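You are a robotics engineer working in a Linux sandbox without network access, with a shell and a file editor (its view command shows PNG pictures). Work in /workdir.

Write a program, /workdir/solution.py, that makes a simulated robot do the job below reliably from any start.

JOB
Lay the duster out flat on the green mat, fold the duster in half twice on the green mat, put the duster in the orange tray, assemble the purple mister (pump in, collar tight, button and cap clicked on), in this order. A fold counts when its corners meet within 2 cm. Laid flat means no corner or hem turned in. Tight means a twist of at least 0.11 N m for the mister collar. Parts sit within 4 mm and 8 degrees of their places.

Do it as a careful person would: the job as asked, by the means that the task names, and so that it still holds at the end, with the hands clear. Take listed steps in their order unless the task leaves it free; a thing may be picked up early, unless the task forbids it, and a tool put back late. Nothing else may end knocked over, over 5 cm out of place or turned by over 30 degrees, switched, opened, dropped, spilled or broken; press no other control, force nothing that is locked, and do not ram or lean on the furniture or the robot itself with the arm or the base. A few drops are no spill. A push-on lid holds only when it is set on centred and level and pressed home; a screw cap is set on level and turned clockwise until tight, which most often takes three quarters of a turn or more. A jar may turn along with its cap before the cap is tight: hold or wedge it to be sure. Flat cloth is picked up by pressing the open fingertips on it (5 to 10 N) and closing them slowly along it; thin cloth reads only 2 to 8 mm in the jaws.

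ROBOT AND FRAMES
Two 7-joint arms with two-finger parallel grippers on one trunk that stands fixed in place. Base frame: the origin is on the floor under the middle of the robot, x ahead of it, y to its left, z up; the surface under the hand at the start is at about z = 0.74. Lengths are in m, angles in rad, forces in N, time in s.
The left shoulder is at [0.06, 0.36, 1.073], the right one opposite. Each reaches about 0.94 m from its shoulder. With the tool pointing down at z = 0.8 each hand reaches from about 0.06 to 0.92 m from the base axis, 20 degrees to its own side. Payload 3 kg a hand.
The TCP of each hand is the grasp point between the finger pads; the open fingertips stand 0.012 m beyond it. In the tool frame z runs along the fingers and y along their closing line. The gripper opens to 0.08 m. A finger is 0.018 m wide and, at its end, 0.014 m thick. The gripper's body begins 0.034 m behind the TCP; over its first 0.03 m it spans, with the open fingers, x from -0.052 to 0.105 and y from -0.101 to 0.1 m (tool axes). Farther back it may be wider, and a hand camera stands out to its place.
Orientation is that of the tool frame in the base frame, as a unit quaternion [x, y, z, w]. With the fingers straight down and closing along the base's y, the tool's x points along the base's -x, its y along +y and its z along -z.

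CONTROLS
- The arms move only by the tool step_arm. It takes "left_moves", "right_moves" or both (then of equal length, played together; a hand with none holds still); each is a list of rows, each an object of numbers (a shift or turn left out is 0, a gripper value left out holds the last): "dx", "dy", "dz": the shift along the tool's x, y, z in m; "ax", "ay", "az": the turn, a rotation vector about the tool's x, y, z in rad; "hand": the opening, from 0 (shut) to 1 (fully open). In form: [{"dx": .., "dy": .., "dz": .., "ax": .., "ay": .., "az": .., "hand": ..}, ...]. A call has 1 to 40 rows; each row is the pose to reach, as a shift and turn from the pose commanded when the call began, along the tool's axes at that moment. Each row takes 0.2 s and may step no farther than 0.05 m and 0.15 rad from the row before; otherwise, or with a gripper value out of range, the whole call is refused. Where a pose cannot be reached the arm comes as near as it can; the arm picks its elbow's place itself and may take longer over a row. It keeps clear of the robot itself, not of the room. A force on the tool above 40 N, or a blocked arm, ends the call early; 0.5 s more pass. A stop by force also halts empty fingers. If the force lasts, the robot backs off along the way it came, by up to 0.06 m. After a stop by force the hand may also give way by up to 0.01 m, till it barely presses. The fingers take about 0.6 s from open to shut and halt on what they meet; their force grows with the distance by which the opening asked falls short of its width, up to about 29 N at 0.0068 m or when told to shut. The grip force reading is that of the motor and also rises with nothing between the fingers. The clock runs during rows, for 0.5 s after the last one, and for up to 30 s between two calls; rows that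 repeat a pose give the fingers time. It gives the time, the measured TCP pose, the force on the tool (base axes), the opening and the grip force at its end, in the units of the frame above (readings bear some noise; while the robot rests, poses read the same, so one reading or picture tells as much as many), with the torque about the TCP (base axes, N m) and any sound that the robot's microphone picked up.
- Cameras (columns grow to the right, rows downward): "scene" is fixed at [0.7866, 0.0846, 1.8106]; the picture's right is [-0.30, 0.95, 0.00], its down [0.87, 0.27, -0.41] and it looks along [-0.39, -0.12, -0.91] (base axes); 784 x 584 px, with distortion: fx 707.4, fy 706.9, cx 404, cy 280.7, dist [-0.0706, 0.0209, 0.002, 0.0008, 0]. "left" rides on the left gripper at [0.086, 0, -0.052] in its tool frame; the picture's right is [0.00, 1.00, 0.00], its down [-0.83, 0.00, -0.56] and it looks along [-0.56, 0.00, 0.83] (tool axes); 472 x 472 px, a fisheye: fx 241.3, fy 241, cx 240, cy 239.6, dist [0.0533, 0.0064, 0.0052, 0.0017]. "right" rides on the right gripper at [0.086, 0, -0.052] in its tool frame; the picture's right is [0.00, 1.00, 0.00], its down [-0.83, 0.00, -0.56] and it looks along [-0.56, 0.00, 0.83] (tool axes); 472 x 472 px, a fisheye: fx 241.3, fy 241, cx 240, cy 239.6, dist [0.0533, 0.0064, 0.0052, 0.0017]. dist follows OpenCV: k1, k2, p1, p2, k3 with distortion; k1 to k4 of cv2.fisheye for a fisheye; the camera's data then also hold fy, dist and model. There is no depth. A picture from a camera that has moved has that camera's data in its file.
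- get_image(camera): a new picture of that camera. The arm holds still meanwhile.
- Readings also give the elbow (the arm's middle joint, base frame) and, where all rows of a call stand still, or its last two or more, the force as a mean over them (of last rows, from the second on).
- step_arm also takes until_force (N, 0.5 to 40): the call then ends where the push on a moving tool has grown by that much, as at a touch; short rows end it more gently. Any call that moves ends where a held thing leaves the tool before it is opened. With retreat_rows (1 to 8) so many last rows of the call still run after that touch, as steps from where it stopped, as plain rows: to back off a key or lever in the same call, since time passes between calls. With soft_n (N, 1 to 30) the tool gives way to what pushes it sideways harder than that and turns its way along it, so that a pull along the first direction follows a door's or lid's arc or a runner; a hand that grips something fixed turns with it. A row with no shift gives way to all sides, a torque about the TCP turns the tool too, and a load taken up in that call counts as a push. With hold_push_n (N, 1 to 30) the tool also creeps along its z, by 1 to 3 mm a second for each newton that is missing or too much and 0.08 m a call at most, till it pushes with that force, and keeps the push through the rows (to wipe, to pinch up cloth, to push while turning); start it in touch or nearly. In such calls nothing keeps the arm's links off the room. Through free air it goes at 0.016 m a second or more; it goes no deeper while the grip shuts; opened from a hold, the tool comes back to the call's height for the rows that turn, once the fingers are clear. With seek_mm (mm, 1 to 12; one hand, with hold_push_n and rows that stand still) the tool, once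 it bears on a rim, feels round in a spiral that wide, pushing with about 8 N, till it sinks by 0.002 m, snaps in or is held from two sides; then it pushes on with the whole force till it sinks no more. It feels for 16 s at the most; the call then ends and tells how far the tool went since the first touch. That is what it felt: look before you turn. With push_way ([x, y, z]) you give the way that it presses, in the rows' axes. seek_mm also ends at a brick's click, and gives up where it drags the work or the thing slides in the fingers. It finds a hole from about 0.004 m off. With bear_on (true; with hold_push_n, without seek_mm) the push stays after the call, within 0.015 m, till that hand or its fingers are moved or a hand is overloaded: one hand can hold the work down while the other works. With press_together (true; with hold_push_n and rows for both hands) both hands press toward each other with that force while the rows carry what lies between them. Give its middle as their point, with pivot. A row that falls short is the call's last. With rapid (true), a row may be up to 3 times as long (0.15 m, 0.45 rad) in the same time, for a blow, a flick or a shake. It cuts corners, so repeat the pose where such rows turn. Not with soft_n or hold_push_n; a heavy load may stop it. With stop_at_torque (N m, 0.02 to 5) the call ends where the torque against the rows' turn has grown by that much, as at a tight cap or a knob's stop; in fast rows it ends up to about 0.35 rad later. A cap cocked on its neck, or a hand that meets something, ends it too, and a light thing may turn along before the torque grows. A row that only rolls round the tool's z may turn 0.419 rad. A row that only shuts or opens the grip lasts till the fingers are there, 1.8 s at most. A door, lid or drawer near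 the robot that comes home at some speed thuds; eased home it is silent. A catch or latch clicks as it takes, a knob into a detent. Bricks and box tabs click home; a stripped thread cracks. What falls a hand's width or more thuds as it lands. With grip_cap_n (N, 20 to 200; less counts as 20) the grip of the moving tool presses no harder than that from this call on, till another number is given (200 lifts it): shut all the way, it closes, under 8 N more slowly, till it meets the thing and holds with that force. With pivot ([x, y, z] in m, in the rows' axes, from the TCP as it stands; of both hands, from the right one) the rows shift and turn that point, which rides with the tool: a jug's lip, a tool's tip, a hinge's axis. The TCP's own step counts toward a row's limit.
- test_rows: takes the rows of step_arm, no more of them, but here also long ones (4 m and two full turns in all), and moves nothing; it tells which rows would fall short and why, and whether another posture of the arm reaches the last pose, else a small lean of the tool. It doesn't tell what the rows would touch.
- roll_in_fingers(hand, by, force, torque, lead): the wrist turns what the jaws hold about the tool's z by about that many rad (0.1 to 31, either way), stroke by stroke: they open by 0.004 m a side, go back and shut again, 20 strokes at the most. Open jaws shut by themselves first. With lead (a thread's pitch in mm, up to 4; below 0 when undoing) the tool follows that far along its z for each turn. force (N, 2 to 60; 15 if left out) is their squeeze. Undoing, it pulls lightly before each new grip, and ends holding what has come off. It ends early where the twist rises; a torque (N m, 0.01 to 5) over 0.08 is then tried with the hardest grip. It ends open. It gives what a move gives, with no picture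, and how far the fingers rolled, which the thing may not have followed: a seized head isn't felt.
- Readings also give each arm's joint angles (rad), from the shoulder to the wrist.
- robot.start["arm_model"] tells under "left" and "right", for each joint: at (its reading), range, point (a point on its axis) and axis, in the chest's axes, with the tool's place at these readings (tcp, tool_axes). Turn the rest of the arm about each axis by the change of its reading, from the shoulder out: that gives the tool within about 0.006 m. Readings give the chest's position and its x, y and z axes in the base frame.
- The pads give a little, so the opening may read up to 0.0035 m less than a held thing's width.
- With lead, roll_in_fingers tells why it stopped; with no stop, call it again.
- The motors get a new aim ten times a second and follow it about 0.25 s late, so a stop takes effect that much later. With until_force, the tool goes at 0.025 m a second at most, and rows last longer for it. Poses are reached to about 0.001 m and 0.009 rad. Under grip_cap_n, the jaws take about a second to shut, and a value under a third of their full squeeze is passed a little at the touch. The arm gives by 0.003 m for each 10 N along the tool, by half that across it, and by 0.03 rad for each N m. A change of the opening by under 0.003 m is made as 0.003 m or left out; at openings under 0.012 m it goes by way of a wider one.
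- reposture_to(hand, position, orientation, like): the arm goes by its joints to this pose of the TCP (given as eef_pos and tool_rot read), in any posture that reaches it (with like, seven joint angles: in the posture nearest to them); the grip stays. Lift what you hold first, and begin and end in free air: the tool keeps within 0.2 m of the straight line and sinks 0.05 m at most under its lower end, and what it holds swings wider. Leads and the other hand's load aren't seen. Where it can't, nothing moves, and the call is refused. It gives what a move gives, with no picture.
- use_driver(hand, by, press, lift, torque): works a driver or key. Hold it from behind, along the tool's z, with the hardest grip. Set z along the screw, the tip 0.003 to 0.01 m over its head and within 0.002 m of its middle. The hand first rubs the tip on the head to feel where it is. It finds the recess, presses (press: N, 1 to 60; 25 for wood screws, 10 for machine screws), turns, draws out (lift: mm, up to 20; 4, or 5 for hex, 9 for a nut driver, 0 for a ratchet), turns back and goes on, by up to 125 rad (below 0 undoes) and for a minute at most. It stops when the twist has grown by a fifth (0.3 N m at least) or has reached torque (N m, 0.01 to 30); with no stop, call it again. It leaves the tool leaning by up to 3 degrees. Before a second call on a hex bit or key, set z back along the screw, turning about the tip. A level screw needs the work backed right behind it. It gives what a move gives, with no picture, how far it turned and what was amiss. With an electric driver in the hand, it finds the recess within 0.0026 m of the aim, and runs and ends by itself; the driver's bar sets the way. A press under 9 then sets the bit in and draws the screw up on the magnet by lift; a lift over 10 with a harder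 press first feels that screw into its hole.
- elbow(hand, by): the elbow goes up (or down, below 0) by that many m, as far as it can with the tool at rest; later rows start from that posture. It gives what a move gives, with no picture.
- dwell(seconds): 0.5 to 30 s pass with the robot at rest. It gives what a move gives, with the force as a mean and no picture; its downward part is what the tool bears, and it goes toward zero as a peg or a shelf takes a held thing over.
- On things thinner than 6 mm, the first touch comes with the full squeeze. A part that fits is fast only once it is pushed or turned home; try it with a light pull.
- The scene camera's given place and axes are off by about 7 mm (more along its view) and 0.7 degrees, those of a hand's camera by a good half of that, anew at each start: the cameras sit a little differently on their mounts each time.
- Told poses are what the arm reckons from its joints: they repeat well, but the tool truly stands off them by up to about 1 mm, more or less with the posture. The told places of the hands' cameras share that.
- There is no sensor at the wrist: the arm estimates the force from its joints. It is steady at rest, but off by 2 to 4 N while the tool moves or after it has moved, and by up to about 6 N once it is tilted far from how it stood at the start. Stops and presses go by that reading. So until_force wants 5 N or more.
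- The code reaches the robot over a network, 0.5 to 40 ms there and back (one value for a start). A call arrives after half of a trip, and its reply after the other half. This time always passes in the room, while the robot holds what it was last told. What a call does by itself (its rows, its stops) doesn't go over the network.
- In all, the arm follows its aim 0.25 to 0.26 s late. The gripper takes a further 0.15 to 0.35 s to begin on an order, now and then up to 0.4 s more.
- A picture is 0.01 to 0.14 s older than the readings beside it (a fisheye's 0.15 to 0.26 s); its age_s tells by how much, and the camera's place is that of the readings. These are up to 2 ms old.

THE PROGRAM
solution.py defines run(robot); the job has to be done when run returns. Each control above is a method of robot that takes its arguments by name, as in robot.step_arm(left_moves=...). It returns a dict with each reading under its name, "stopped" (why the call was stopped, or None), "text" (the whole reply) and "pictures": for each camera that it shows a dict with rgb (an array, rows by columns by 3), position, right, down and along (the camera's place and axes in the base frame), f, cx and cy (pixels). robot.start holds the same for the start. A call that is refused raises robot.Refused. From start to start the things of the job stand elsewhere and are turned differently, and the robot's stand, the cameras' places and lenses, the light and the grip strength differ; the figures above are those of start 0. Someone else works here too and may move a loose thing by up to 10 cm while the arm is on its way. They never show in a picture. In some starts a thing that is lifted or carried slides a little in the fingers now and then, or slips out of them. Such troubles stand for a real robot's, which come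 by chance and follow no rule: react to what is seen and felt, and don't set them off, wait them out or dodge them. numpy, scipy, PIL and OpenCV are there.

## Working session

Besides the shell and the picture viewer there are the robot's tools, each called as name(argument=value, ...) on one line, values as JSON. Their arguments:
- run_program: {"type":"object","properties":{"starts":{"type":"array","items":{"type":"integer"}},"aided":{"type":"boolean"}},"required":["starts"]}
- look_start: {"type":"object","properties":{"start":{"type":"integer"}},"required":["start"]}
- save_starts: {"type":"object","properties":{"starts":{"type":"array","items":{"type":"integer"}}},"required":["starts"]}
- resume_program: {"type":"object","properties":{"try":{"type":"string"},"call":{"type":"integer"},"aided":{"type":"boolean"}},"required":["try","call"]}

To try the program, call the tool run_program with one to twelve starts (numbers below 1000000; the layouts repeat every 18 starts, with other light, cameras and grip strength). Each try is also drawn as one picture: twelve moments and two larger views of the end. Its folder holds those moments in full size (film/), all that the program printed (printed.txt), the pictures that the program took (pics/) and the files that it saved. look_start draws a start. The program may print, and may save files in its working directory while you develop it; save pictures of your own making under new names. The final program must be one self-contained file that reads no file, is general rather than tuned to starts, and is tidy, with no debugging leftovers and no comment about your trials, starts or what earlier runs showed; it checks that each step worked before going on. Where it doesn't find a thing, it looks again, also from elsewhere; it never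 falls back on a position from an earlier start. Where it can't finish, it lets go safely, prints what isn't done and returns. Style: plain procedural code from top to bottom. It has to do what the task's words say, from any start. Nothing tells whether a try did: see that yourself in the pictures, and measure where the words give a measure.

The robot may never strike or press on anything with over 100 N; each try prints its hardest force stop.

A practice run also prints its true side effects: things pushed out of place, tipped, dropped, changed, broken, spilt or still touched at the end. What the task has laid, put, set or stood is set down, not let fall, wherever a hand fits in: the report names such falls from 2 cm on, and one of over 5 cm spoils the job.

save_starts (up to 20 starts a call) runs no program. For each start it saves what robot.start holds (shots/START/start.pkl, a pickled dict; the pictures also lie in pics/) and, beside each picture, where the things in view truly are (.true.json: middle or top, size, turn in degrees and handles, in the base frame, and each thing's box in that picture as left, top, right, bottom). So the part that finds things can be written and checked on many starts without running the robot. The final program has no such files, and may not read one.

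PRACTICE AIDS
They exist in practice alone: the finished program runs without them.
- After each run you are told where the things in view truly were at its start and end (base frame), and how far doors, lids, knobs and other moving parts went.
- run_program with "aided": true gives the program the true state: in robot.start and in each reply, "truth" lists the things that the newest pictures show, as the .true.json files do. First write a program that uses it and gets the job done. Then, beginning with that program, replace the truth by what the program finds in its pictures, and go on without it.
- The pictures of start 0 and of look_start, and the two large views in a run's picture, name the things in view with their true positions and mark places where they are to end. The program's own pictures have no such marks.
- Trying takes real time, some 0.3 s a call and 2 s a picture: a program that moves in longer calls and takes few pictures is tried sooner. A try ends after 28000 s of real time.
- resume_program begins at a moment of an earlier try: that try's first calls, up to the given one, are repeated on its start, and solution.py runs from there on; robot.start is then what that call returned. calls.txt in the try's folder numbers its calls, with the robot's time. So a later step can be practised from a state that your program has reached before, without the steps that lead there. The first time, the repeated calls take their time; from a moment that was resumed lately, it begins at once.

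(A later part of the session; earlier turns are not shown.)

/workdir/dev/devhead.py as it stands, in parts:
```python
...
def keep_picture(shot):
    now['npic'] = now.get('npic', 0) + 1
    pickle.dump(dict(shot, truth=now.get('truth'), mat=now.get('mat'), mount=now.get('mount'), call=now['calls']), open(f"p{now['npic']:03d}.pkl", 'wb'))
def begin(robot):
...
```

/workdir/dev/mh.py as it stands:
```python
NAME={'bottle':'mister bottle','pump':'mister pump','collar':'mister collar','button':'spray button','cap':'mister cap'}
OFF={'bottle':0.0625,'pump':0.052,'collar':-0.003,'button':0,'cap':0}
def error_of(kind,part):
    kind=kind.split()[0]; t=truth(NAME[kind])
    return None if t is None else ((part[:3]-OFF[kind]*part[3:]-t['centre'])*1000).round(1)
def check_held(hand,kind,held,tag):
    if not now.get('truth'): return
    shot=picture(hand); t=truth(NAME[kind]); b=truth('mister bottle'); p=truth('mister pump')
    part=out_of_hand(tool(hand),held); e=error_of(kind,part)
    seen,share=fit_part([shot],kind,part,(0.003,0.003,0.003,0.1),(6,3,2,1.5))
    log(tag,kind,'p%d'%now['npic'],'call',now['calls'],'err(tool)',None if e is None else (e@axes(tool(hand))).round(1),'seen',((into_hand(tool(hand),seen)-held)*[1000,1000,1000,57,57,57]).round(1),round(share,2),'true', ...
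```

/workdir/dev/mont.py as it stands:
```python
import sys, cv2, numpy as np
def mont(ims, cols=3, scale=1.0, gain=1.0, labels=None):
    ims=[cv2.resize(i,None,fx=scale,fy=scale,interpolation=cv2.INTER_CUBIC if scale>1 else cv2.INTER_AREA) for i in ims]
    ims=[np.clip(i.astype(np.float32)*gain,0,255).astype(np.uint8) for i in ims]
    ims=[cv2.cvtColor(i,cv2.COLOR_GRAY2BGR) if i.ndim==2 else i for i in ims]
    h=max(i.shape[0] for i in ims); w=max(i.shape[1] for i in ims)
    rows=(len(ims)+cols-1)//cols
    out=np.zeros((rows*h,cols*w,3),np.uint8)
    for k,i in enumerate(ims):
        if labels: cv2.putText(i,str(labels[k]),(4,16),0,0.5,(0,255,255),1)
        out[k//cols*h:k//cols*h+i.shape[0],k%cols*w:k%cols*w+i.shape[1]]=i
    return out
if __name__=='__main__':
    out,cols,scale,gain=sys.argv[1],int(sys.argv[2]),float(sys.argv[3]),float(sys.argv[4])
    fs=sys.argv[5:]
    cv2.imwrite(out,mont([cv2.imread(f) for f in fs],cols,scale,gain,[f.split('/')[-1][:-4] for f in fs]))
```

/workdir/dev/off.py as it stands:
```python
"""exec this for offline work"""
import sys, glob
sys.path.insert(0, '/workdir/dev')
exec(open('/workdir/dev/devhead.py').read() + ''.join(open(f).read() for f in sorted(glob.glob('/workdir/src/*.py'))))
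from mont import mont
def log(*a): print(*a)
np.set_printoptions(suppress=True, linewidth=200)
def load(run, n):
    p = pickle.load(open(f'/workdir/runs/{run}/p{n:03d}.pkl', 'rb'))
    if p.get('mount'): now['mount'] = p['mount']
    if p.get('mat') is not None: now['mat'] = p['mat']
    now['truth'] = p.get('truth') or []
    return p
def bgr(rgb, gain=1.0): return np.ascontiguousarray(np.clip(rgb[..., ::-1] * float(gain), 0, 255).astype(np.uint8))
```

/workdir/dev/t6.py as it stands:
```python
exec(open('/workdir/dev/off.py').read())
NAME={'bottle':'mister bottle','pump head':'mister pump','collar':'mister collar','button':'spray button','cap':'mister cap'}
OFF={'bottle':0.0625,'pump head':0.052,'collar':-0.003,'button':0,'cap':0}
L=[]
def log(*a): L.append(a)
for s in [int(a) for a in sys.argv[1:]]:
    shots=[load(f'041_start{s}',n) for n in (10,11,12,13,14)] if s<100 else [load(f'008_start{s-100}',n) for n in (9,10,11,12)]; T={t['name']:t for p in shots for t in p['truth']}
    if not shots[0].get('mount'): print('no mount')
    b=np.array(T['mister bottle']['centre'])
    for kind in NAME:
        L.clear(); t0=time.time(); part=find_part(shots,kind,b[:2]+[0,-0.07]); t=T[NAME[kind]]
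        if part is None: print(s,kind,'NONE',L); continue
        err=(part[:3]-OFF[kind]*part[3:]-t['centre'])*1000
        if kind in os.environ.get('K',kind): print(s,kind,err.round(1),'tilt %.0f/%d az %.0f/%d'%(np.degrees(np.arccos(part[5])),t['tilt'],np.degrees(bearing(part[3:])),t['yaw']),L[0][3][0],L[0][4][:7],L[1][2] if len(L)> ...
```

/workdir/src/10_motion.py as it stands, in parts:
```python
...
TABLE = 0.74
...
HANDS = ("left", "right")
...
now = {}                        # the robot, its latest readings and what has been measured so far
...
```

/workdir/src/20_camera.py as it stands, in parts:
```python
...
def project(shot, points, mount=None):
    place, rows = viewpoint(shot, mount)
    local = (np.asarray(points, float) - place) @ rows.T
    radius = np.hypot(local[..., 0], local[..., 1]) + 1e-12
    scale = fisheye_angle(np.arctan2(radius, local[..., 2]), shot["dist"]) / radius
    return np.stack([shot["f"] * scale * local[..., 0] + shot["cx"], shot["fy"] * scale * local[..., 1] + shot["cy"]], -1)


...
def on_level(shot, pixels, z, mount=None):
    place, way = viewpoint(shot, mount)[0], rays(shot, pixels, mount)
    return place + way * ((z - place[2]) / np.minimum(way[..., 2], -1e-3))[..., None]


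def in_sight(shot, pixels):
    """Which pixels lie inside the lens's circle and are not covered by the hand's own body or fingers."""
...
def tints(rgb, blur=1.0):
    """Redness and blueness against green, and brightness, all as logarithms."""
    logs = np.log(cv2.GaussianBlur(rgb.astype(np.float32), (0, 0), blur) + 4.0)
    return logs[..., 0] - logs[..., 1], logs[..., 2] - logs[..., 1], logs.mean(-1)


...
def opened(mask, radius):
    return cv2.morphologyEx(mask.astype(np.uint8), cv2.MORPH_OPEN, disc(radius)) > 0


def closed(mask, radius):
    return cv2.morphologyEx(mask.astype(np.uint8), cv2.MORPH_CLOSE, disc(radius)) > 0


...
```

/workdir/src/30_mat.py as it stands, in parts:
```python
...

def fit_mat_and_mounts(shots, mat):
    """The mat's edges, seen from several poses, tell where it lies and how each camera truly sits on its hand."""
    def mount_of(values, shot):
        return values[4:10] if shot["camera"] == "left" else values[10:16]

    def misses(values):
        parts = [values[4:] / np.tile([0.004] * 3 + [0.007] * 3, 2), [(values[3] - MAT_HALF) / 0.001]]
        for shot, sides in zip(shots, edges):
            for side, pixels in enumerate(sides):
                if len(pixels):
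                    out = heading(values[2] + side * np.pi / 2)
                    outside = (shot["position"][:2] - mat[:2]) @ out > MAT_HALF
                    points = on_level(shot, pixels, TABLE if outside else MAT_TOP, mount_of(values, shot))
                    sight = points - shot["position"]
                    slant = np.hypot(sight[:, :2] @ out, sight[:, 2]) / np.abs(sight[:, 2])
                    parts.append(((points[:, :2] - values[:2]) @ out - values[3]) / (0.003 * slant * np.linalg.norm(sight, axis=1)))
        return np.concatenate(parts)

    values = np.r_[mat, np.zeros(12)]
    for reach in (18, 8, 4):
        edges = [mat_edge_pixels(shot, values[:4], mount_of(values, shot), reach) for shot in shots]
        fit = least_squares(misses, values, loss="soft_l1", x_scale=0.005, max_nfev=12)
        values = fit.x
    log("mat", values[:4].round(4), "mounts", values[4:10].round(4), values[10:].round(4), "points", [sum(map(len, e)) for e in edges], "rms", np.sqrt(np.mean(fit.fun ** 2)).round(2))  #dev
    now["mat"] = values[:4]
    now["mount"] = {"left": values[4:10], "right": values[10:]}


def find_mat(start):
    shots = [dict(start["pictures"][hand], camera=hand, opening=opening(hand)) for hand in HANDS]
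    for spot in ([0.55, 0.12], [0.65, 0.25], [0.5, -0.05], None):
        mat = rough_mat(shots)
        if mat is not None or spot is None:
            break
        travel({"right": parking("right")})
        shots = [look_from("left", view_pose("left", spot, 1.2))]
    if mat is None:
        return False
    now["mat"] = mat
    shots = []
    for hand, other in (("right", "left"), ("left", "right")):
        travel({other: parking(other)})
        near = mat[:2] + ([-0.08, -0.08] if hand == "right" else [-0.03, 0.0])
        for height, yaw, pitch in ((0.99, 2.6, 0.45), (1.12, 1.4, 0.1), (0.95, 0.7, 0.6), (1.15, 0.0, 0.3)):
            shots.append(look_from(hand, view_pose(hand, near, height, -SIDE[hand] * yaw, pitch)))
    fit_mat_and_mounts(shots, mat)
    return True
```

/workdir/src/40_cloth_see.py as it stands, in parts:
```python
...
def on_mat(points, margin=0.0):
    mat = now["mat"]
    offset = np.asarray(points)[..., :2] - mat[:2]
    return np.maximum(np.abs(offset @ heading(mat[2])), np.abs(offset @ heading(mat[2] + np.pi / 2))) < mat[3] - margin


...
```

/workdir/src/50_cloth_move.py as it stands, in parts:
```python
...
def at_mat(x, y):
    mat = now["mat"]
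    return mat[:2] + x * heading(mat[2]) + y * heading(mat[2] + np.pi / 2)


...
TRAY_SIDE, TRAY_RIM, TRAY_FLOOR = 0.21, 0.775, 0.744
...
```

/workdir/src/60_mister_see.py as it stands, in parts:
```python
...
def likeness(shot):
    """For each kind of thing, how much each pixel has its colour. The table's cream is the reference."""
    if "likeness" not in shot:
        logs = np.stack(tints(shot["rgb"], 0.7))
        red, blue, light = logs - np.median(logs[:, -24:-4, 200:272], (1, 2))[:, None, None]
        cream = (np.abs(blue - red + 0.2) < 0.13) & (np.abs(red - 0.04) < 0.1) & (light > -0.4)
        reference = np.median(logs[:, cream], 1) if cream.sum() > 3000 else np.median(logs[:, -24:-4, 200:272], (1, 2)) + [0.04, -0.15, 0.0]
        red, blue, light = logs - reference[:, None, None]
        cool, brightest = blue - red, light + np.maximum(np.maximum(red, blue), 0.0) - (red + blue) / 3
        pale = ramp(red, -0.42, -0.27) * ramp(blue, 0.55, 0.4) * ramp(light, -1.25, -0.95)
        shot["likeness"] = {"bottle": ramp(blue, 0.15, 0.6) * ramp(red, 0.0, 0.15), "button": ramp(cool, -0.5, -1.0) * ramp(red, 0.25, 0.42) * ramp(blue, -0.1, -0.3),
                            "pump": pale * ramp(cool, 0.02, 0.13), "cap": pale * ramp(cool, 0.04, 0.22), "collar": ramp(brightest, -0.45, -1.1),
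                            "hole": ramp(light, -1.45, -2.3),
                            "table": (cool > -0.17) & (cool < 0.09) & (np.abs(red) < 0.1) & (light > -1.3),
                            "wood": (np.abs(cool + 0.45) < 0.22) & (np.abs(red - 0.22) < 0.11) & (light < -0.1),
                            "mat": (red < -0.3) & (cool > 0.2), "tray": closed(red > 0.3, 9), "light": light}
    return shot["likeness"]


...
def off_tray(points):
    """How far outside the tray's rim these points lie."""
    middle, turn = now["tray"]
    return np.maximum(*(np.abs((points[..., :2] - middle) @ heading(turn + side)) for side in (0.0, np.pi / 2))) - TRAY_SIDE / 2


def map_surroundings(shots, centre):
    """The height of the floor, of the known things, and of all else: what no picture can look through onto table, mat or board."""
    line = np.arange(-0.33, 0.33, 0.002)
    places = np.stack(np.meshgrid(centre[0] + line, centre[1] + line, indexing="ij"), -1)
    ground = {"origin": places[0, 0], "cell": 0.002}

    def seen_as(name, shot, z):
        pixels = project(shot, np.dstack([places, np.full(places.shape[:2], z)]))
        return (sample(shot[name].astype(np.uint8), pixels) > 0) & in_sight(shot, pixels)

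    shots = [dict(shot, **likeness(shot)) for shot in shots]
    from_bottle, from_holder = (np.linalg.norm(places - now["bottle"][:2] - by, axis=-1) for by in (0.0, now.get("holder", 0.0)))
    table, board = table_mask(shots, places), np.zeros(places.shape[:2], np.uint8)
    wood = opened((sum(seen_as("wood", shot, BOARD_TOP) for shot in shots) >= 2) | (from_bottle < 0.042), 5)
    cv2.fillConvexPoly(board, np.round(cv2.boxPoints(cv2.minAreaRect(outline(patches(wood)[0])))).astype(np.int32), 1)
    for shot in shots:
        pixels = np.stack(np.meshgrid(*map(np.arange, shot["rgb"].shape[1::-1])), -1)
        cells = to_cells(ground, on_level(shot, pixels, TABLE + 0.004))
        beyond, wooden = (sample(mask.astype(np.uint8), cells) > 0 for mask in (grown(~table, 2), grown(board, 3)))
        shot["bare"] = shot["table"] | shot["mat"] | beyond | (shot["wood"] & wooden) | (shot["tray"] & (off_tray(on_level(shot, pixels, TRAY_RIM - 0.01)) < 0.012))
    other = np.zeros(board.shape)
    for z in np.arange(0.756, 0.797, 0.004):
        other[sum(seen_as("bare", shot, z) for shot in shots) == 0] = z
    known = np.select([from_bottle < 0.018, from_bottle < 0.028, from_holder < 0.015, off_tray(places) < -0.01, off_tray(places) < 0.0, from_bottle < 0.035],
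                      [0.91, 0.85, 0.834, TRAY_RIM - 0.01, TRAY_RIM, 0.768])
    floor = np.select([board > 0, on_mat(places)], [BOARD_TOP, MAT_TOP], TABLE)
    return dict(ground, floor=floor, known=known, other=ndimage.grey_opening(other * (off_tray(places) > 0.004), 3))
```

View /workdir/v/a.png

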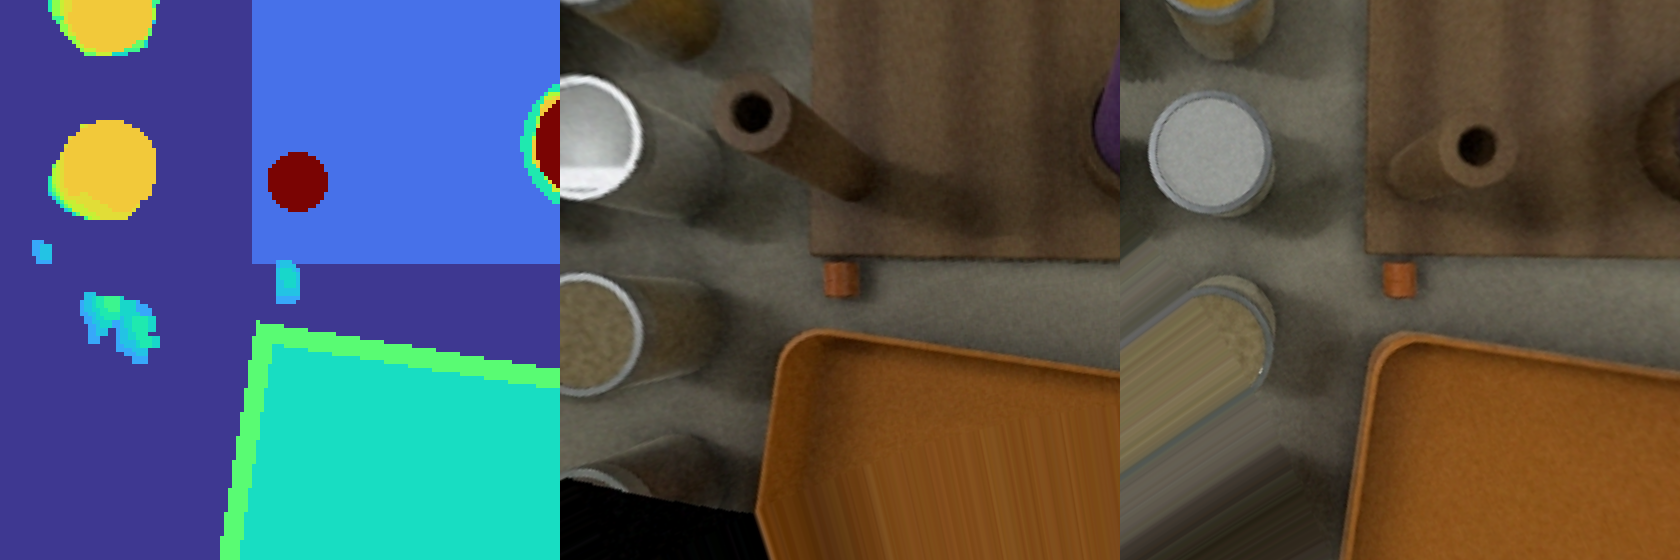

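```bash
cd /workdir; cat > dev/t11.py <<'E'
exec(open('/workdir/dev/off.py').read())
ims=[]
for run,ns in (('042_start13',(2,3,4,5,6)),):
  for n in ns:
    p=load(run,n); L=likeness(p); u=project(p,np.array([0.585,-0.275,0.785])); 
    im=bgr(p['rgb'],1.3); m=im.copy(); m[L['table']]=(0,255,0)
    M=np.array([[3,0,3*(50-u[0])],[0,3,3*(50-u[1])]])
    ims.append(np.vstack([cv2.warpAffine(x,M,(300,300),flags=cv2.INTER_NEAREST) for x in (im,m)]))
    r,b,l=tints(p['rgb'],0.7); uu=u.astype(int)
    if 0<uu[0]<470 and 0<uu[1]<470: print(n,[round(float(np.median(x[uu[1]-3:uu[1]+3,uu[0]-3:uu[0]+3])-np.median(x[L['table']])),2) for x in (r,b-r,l)],[round(float(np.std(x[L['table']])),3) for x in (r,b-r,l)])
cv2.imwrite('/workdir/v/a.png',np.hstack(ims))
E
python3 dev/t11.py
```

```text
2 [0.06, -0.12, 0.0] [0.029, 0.045, 0.295]
3 [-0.07, 0.21, 0.12] [0.029, 0.047, 0.317]
4 [0.1, -0.29, 0.11] [0.028, 0.049, 0.294]
6 [0.02, -0.13, 0.32] [0.041, 0.072, 0.383]
```

View /workdir/v/a.png

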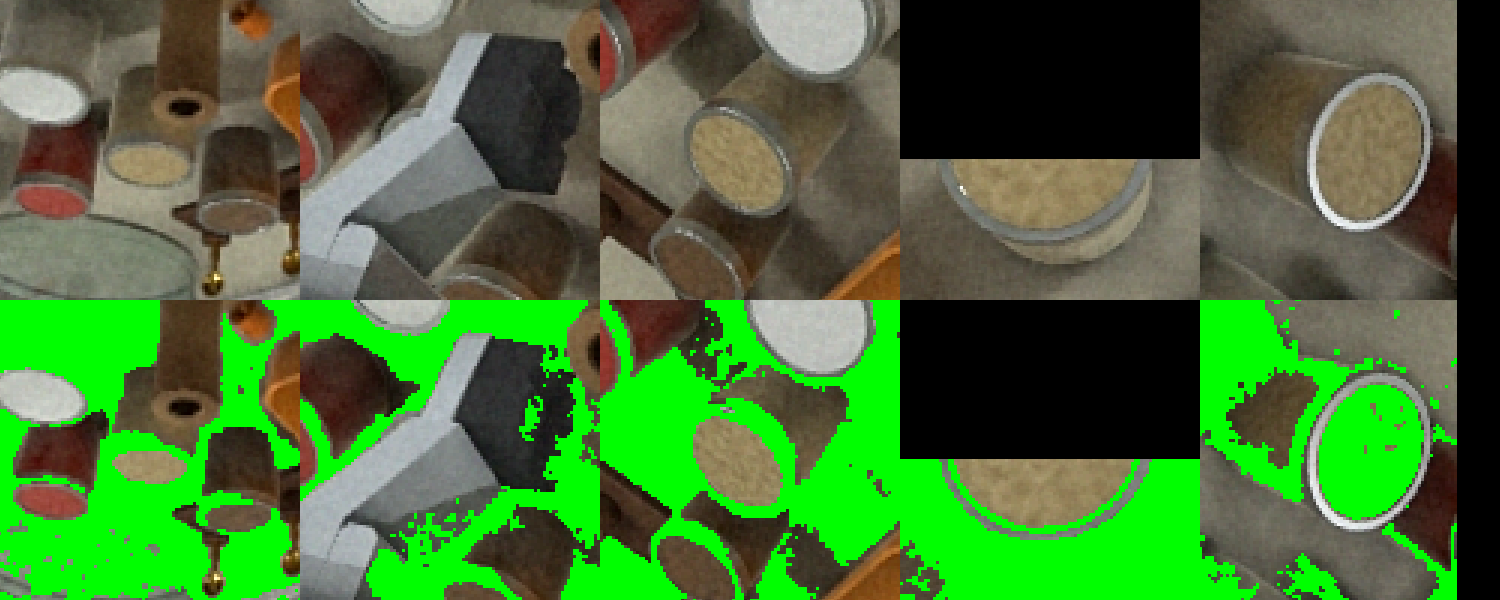

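```bash
cd /workdir; cat > dev/t12.py <<'E'
exec(open('/workdir/dev/off.py').read())
for run,ns in (('037_start13',(1,2,3,4,5,6,7,8)),('042_start13',(1,2,3,4,5,6)),('041_start15',(1,2,3,4,9,10,11,12,13,14)),('041_start6',(1,2,3,4,9,10,11,12,13,14))):
  load(run,9 if '042' not in run else 1); out=[]
  for n in ns:
    p=load(run,n); logs=np.stack(tints(p['rgb'],0.7))
    px=np.stack(np.meshgrid(np.arange(472),np.arange(472)),-1); w=on_level(p,px,TABLE)
    band=on_mat(w,-0.018)&~on_mat(w,-0.005)&in_sight(p,px)
    hb=np.median(logs[:, -24:-4, 200:272], (1, 2)); tb=np.median(logs[:,band],1) if band.sum()>200 else np.zeros(3)
    out.append(f"{p['camera'][0]}{n}: T{tb.round(2)} H{hb.round(2)}")
  print(run); print('\n'.join('  '+o for o in out))
E
python3 dev/t12.py
```

```text
037_start13
  r1: T[ 0.02 -0.16  4.63] H[-0.01 -0.04  4.68]
  r2: T[ 0.02 -0.16  4.5 ] H[-0.01 -0.02  4.55]
  r3: T[ 0.02 -0.16  4.46] H[-0.02  0.01  4.65]
  r4: T[ 0.02 -0.16  4.54] H[-0.01 -0.    4.64]
  l5: T[ 0.01 -0.18  4.37] H[-0.04 -0.08  4.47]
  l6: T[ 0.01 -0.17  4.59] H[-0.03 -0.07  4.55]
  l7: T[ 0.   -0.17  4.56] H[-0.03 -0.04  4.72]
  l8: T[ 0.01 -0.17  4.57] H[-0.02 -0.01  4.77]
042_start13
  r1: T[ 0.02 -0.16  4.59] H[-0.02 -0.    4.71]
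  r2: T[ 0.02 -0.16  4.69] H[-0.02 -0.01  4.63]
  r3: T[ 0.02 -0.15  4.68] H[-0.02  0.01  4.87]
  r4: T[ 0.02 -0.16  4.52] H[-0.02  0.01  4.68]
  r5: T[ 0.14 -0.17  4.34] H[ 0.   -0.04  4.7 ]
  r6: T[ 0.02 -0.15  4.46] H[ 0.02 -0.15  4.31]
041_start15
  r1: T[-0.03 -0.11  4.52] H[-0.06  0.01  4.75]
  r2: T[-0.03 -0.11  4.56] H[-0.06  0.03  4.64]
  r3: T[-0.03 -0.1   4.76] H[-0.07  0.06  4.87]
  r4: T[-0.03 -0.1   4.65] H[-0.06  0.05  4.8 ]
  r9: T[-0.03 -0.1   4.66] H[-0.07  0.05  4.88]
  r10: T[-0.03 -0.1   4.69] H[-0.07  0.03  4.54]
  r11: T[-0.03 -0.09  4.79] H[-0.07  0.07  4.94]
  r12: T[-0.03 -0.1   4.62] H[-0.07  0.06  4.85]
  r13: T[ 0.03 -0.11  4.26] H[-0.05  0.02  4.73]
  r14: T[-0.02 -0.1   4.28] H[-0.03 -0.1   4.29]
041_start6
  r1: T[ 0.01 -0.12  4.63] H[-0.01 -0.    4.69]
  r2: T[ 0.01 -0.12  4.61] H[-0.02  0.02  4.57]
  r3: T[ 0.02 -0.12  4.52] H[-0.03  0.05  4.7 ]
  r4: T[ 0.01 -0.12  4.54] H[-0.02  0.04  4.62]
  r9: T[ 0.02 -0.12  4.62] H[-0.02  0.04  4.78]
  r10: T[ 0.02 -0.12  4.42] H[-0.03  0.    4.31]
  r11: T[ 0.02 -0.11  4.67] H[-0.02  0.05  4.81]
  r12: T[ 0.02 -0.12  4.53] H[-0.01  0.03  4.66]
  r13: T[ 0.03 -0.12  4.43] H[-0.    0.    4.64]
  r14: T[ 0.02 -0.11  4.52] H[ 0.01 -0.11  4.27]
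```

```bash
cd /workdir; python3 - <<'E'
s=open('src/30_mat.py').read()
s=s.replace('''def find_mat(start):''','''def measure_table_colour(shots):
    """Each camera has its own colour cast: note how it shows the table beside the mat."""
    found = {hand: [] for hand in HANDS}
    for shot in shots:
        pixels = np.stack(np.meshgrid(*map(np.arange, shot["rgb"].shape[1::-1])), -1)
        places = on_level(shot, pixels, TABLE)
        found[shot["camera"]].append(np.stack(tints(shot["rgb"], 0.7), -1)[on_mat(places, -0.018) & ~on_mat(places, -0.005) & in_sight(shot, pixels)])
    now["cream"] = {hand: np.median(np.concatenate(found[hand]), 0) for hand in HANDS}


def find_mat(start):''')
s=s.replace('''    fit_mat_and_mounts(shots, mat)
    return True''','''    fit_mat_and_mounts(shots, mat)
    measure_table_colour(shots)
    return True''')
open('src/30_mat.py','w').write(s)
s=open('src/60_mister_see.py').read()
a=s.index('        logs = np.stack(tints(shot["rgb"], 0.7))'); b=s.index('        cool, brightest')
s=s[:a]+'''        red, blue, light = np.stack(tints(shot["rgb"], 0.7)) - now["cream"][shot["camera"]][:, None, None]
        cream = (np.abs(blue - red) < 0.06) & (np.abs(red) < 0.05) & (light > -0.45)
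        light -= np.median(light[cream]) if cream.sum() > 3000 else 0.0
'''+s[b:]
s=s.replace('''(cool > -0.17) & (cool < 0.09) & (np.abs(red) < 0.1) & (light > -1.3)''','''(cool > -0.14) & (cool < 0.09) & (np.abs(red) < 0.1) & (light > -1.3)''')
open('src/60_mister_see.py','w').write(s)
s=open('dev/devhead.py').read()
s=s.replace("mount=now.get('mount'),","mount=now.get('mount'), cream=now.get('cream'),")
s+='''    get_cream(run, p)
def get_cream(run, p):
    if p.get('cream'): now['cream'] = p['cream']; return
    if now.get('cream_of') == run.split('_')[1]: return
    import glob
    for r in [run] + [os.path.basename(d) for d in sorted(glob.glob('/workdir/runs/*_' + run.split('_')[1]))[::-1]]:
        if not os.path.exists(f'/workdir/runs/{r}/p008.pkl'): continue
        ps = [pickle.load(open(f'/workdir/runs/{r}/p{n:03d}.pkl', 'rb')) for n in range(1, 9)]
        if ps[0].get('mount') is None and [q['camera'][0] for q in ps] == list('rrrrllll'):
            measure_table_colour(ps); now['cream_of'] = run.split('_')[1]; return
'''
open('dev/devhead.py','w').write(s)
s=open('dev/off.py').read()
s=s.replace("    now['truth'] = p","    if p.get('mount'): get_cream(run, p)\n    now['truth'] = p")
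open('dev/off.py','w').write(s)
E
python3 dev/t10.py; python3 dev/t6.py 2 6 11 14 15 2>&1 | cut -c1-200 | tail -32;  python3 dev/t8.py 2 6 11 14 15 | grep  "PLAN" | cut -c1-20,60-
```

```text
FOUND bottle [ 0.4922 -0.0344  0.8747  0.005   0.0233  0.9997] [0.66] [0.66]
FOUND button [ 0.5624 -0.1876  0.7481  0.9985  0.02    0.0512] [0.86, 0.86, 0.75] [0.86, 0.8, 0.75, 0.74, 0.59, 0.42, 0.42, 0.41]
HOLLOW button [0.   0.   0.1  8.13]
FOUND cap [ 0.3611 -0.1819  0.7561  0.3769  0.9258 -0.0298] [0.65, 0.65, 0.46] [0.65, 0.65, 0.46, 0.44, 0.4, 0.33, 0.31, 0.28]
HOLLOW cap [0.05 6.01 0.13 0.68]
PLAN button None
14.595338821411133
PLAN cap right [ 0.361 -0.182  0.76   1.186 -0.649  0.263] fit 4.93 clear 0.0118 held [-0.002   0.      0.003  -0.7648  0.     -0.6442] ready True
1.5462682247161865
2 bottle [0.1 1.  0.7] tilt 0/0 az 82/-90 0.92 [0.92]  0.3s
2 pump head [ 0.5  1.3 -0.1] tilt 3/2 az -115/-90 0.67 [0.68, 0.21, 0.2, 0.13]  0.6s
2 collar [ 0.   1.5 -0.9] tilt 23/21 az -95/-159 1.09 [1.09, 0.67, 0.62, 0.62, 0.62, 0.59, 0.54]  3.1s
2 button [-1.   2.1  0.9] tilt 2/0 az 162/92 0.9 [0.9, 0.6, 0.56, 0.55, 0.54, 0.32, 0.3] [ 0.05 49.7   0.    0.  ] 1.2s
2 cap [-0.2  1.5  1.5] tilt 89/90 az 116/116 0.97 [0.97, 0.97, 0.73, 0.4, 0.3, 0.3, 0.3] [ 0.    0.    0.45 11.18] 1.2s
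6 bottle [ 0.  -0.4  1.3] tilt 0/0 az 59/-90 0.92 [0.92]  0.2s
6 pump head [ 1.7 -0.6  0.4] tilt 3/2 az -140/-90 0.72 [0.72, 0.16, 0.14, 0.07]  0.6s
6 collar [ 0.6 -0.2  1.2] tilt 3/0 az -148/-174 1.29 [1.29, 0.78, 0.77, 0.76, 0.76, 0.75, 0.72]  2.9s
6 button [ 0.5 -0.1  1.4] tilt 5/0 az 42/136 1.0 [1.0, 0.87, 0.86, 0.84, 0.83, 0.37, 0.35] [-0.12 61.5   0.    0.  ] 1.2s
6 cap [-0.1 -0.5  2.3] tilt 93/90 az 88/87 0.86 [0.86, 0.84, 0.66, 0.61, 0.51, 0.46, 0.33] [0.06 1.42 0.28 8.61] 1.3s
11 bottle [0.9 1.4 0.4] tilt 0/0 az 77/-90 0.94 [0.94]  0.2s
11 pump head [ 0.5  0.7 -0.1] tilt 3/2 az -99/-90 0.68 [0.68, 0.25, 0.14, 0.07]  0.5s
11 collar [ 0.8  0.6 -0.8] tilt 4/0 az 29/13 1.17 [1.17, 0.74, 0.68, 0.64, 0.63, 0.63, 0.61]  3.0s
11 button [-0.4  2.6  0.1] tilt 2/0 az -118/-174 0.95 [0.95, 0.71, 0.66, 0.64, 0.6, 0.31, 0.3] [-0.  42.3  0.   0. ] 1.2s
11 cap [-0.4 -0.1  1.5] tilt 179/180 az 136/-98 0.74 [0.74, 0.45, 0.3, 0.28, 0.27, 0.23, 0.23] [ 1.14 49.53  0.    0.  ] 1.2s
14 bottle [ 1.4 -0.3  1.9] tilt 1/0 az 69/-90 0.93 [0.93]  0.2s
14 pump head [ 2.4 -0.1  0.7] tilt 3/2 az -124/-90 0.67 [0.67, 0.21, 0.16, 0.12]  0.5s
14 collar [ 0.2 -0.2  0. ] tilt 3/0 az -86/-27 1.19 [1.19, 0.72, 0.71, 0.71, 0.69, 0.69, 0.67]  3.0s
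14 button [1.2 0.1 1.2] tilt 1/0 az 26/-96 0.91 [0.91, 0.76, 0.74, 0.7, 0.65, 0.32, 0.31] [-0.01 54.73  0.    0.  ] 1.2s
14 cap [0.9 0.2 1.8] tilt 90/90 az -118/-118 0.95 [0.95, 0.95, 0.55, 0.38, 0.37, 0.33, 0.31] [ 0.26  0.82 -0.03  6.34] 1.3s
15 bottle [0.  0.7 0.4] tilt 0/0 az 83/-90 0.92 [0.92]  0.2s
15 pump head [ 0.2  1.8 -0.4] tilt 4/2 az -103/-90 0.67 [0.67, 0.27, 0.16, 0.11]  0.5s
15 collar [ 0.6  1.6 -0.7] tilt 1/0 az 100/165 1.08 [1.08, 0.99, 0.94, 0.68, 0.67, 0.66, 0.64]  2.9s
15 button [ 0.4  0.1 -0.4] tilt 88/90 az 0/91 0.75 [0.75, 0.72, 0.67, 0.62, 0.57, 0.36, 0.32] [0.   0.   0.47 9.24] 1.2s
15 cap [-0.8  0.7 -0.1] tilt 91/90 az -10/-100 0.82 [0.82, 0.82, 0.56, 0.38, 0.37, 0.37, 0.33] [0.67 0.83 0.11 5.24] 1.2s
   PLAN pump right [  ] fit 5.43 clear 0.015 held [ 0.      0.      0.009   0.0472  0.     -0.9989] ready True
   PLAN collar right.515] fit 4.64 clear 0.0106 held [-0.008  -0.      0.012   0.7148  0.     -0.6994] ready True
   PLAN button right.   ] fit 5.67 clear 0.015 held [ 0.    -0.     0.006 -0.     0.    -1.   ] ready True
   PLAN cap right [ 3] fit 4.85 clear 0.015 held [ 0.     -0.      0.009  -0.6967  0.     -0.7174] ready True
   PLAN pump right [1 ] fit 5.43 clear 0.015 held [ 0.     -0.      0.009   0.0466  0.     -0.9989] ready True
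   PLAN collar left 122] fit 4.37 clear 0.0105 held [-0.002   0.      0.0075  0.1987  0.     -0.9801] ready True
   PLAN button right.   ] fit 4.35 clear 0.0046 held [ 0.     0.     0.006 -0.    -0.    -1.   ] ready True
   PLAN cap left [ 0] fit 1.95 clear 0.011 held [-0.     -0.      0.0105  0.      1.     -0.    ] ready False
   PLAN pump right [22] fit 5.42 clear 0.015 held [-0.      0.      0.009   0.0499 -0.     -0.9988] ready True
   PLAN collar right.3  ] fit 5.09 clear 0.0106 held [ 0.002   0.      0.009   0.2955  0.     -0.9553] ready True
   PLAN button right.   ] fit 5.66 clear 0.015 held [ 0.    -0.     0.006 -0.     0.    -1.   ] ready True
   PLAN cap right [ 3] fit 3.24 clear 0.011 held [0.002  0.     0.0195 0.0998 0.     0.995 ] ready False
   PLAN pump right [  ] fit 5.43 clear 0.015 held [ 0.     -0.      0.009   0.0449 -0.     -0.999 ] ready True
   PLAN collar right.   ] fit 5.7 clear 0.015 held [ 0.     0.     0.006 -0.    -0.    -1.   ] ready True
   PLAN button right.173] fit 3.75 clear 0.007 held [ 0.006   0.      0.015   0.1987  0.     -0.9801] ready True
   PLAN cap right [ 4] fit 4.82 clear 0.0102 held [-0.01   -0.      0.0075  0.9553  0.     -0.2955] ready True
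   PLAN pump right [24] fit 5.41 clear 0.015 held [ 0.      0.      0.009   0.057  -0.     -0.9984] ready True
   PLAN collar right.4  ] fit 5.22 clear 0.011 held [ 0.002   0.      0.009  -0.3894  0.     -0.9211] ready True
   PLAN button right.   ] fit 2.32 clear 0.001 held [-0.002  -0.      0.0075 -1.      0.      0.    ] ready True
   PLAN cap right [ 3] fit 4.47 clear 0.0103 held [-0.006 -0.     0.009 -1.     0.     0.   ] ready True
```

View /workdir/v/a.png

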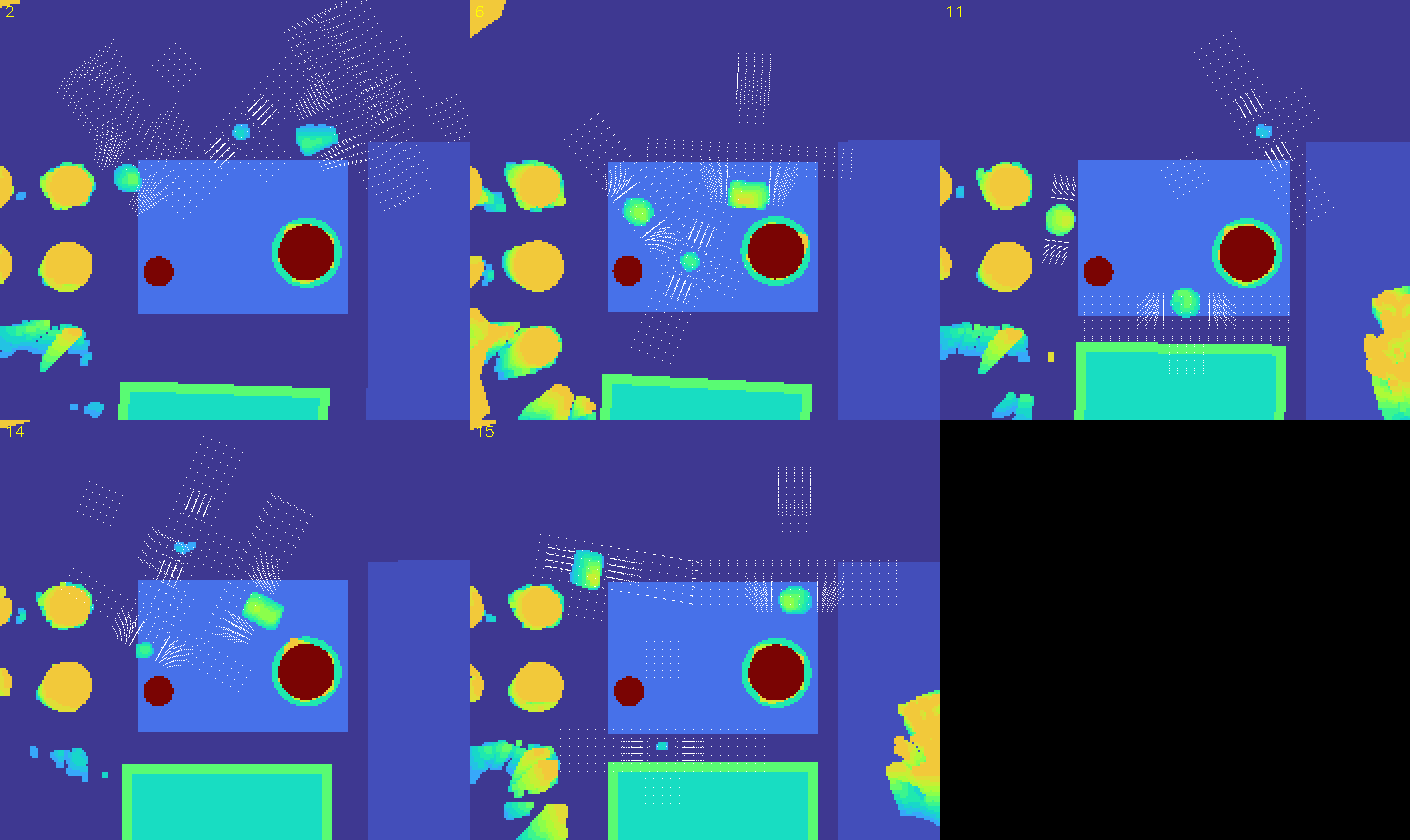

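```bash
cd /workdir; cat > dev/t11.py <<'E'
exec(open('/workdir/dev/off.py').read())
rows=[]
for run in ('041_start14','041_start2'):
  ims=[]
  for n in (10,11,12,13,14):
    p=load(run,n); L=likeness(p); c=np.r_[at_mat(0.01,-0.493),0.785]; u=project(p,c); 
    px=np.stack(np.meshgrid(np.arange(472),np.arange(472)),-1)
    im=bgr(p['rgb'],1.3); m=im.copy(); m[L['table']]=(0,255,0); m[L['tray']]=(0,0,255); m[~in_sight(p,px)]//=3
    M=np.array([[2,0,2*(55-u[0])],[0,2,2*(55-u[1])]])
    ims.append(np.hstack([cv2.warpAffine(x,M,(220,220),flags=cv2.INTER_NEAREST) for x in (im,m)]))
  rows.append(np.vstack(ims))
cv2.imwrite('/workdir/v/a.png',np.hstack(rows))
E
python3 dev/t11.py
```

```text
(no output)
```

View /workdir/v/a.png

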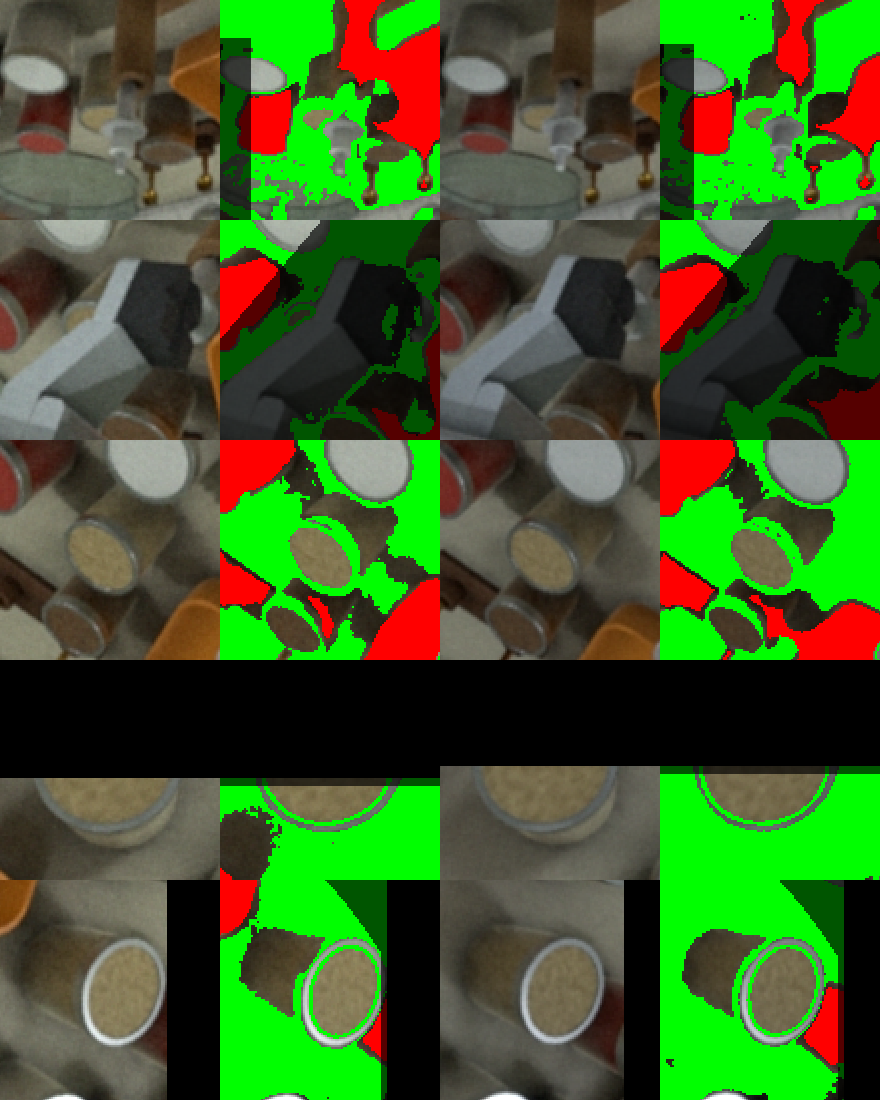

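```bash
cd /workdir; python3 - <<'E'
s=open('src/60_mister_see.py').read()
s=s.replace('''        shot["bare"] = shot["table"] | shot["mat"] | beyond | (shot["wood"] & wooden) | (shot["tray"] & (off_tray(on_level(shot, pixels, TRAY_RIM - 0.01)) < 0.012))''',
'''        in_tray = off_tray(on_level(shot, pixels, TRAY_RIM - 0.01)) < 0.012
        shot["bare"] = opened(closed(shot["table"] | shot["mat"] | beyond | (shot["wood"] & wooden) | (shot["tray"] & in_tray), 1), 6)''')
open('src/60_mister_see.py','w').write(s)
E
python3 dev/t8.py 2 6 11 14 15 | grep  "PLAN" | grep -v pump| cut -c1-20,60-
```

```text
   PLAN collar right.515] fit 4.64 clear 0.0118 held [-0.008  -0.      0.012   0.7148  0.     -0.6994] ready True
   PLAN button right.   ] fit 5.67 clear 0.015 held [ 0.    -0.     0.006 -0.     0.    -1.   ] ready True
   PLAN cap right [ 3] fit 4.85 clear 0.015 held [ 0.     -0.      0.009  -0.6967  0.     -0.7174] ready True
   PLAN collar left 122] fit 4.37 clear 0.0105 held [-0.002   0.      0.0075  0.1987  0.     -0.9801] ready True
   PLAN button right.   ] fit 4.35 clear 0.0046 held [ 0.     0.     0.006 -0.    -0.    -1.   ] ready True
   PLAN cap left [ 0] fit 1.95 clear 0.011 held [-0.     -0.      0.0105  0.      1.     -0.    ] ready False
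   PLAN collar right.3  ] fit 5.09 clear 0.0106 held [ 0.002   0.      0.009   0.2955  0.     -0.9553] ready True
   PLAN button right.   ] fit 5.66 clear 0.015 held [ 0.    -0.     0.006 -0.     0.    -1.   ] ready True
   PLAN cap right [ 3] fit 3.24 clear 0.011 held [0.002  0.     0.0195 0.0998 0.     0.995 ] ready False
   PLAN collar right.   ] fit 5.7 clear 0.015 held [ 0.     0.     0.006 -0.    -0.    -1.   ] ready True
   PLAN button right.173] fit 3.75 clear 0.007 held [ 0.006   0.      0.015   0.1987  0.     -0.9801] ready True
   PLAN cap right [ 4] fit 4.82 clear 0.0102 held [-0.01   -0.      0.0075  0.9553  0.     -0.2955] ready True
   PLAN collar right.4  ] fit 5.22 clear 0.011 held [ 0.002   0.      0.009  -0.3894  0.     -0.9211] ready True
   PLAN button right.   ] fit 2.16 clear 0.001 held [-0.002  -0.      0.0105 -1.      0.      0.    ] ready True
   PLAN cap right [ 3] fit 4.47 clear 0.0107 held [ 0.006   0.      0.0075  1.     -0.     -0.    ] ready True
```

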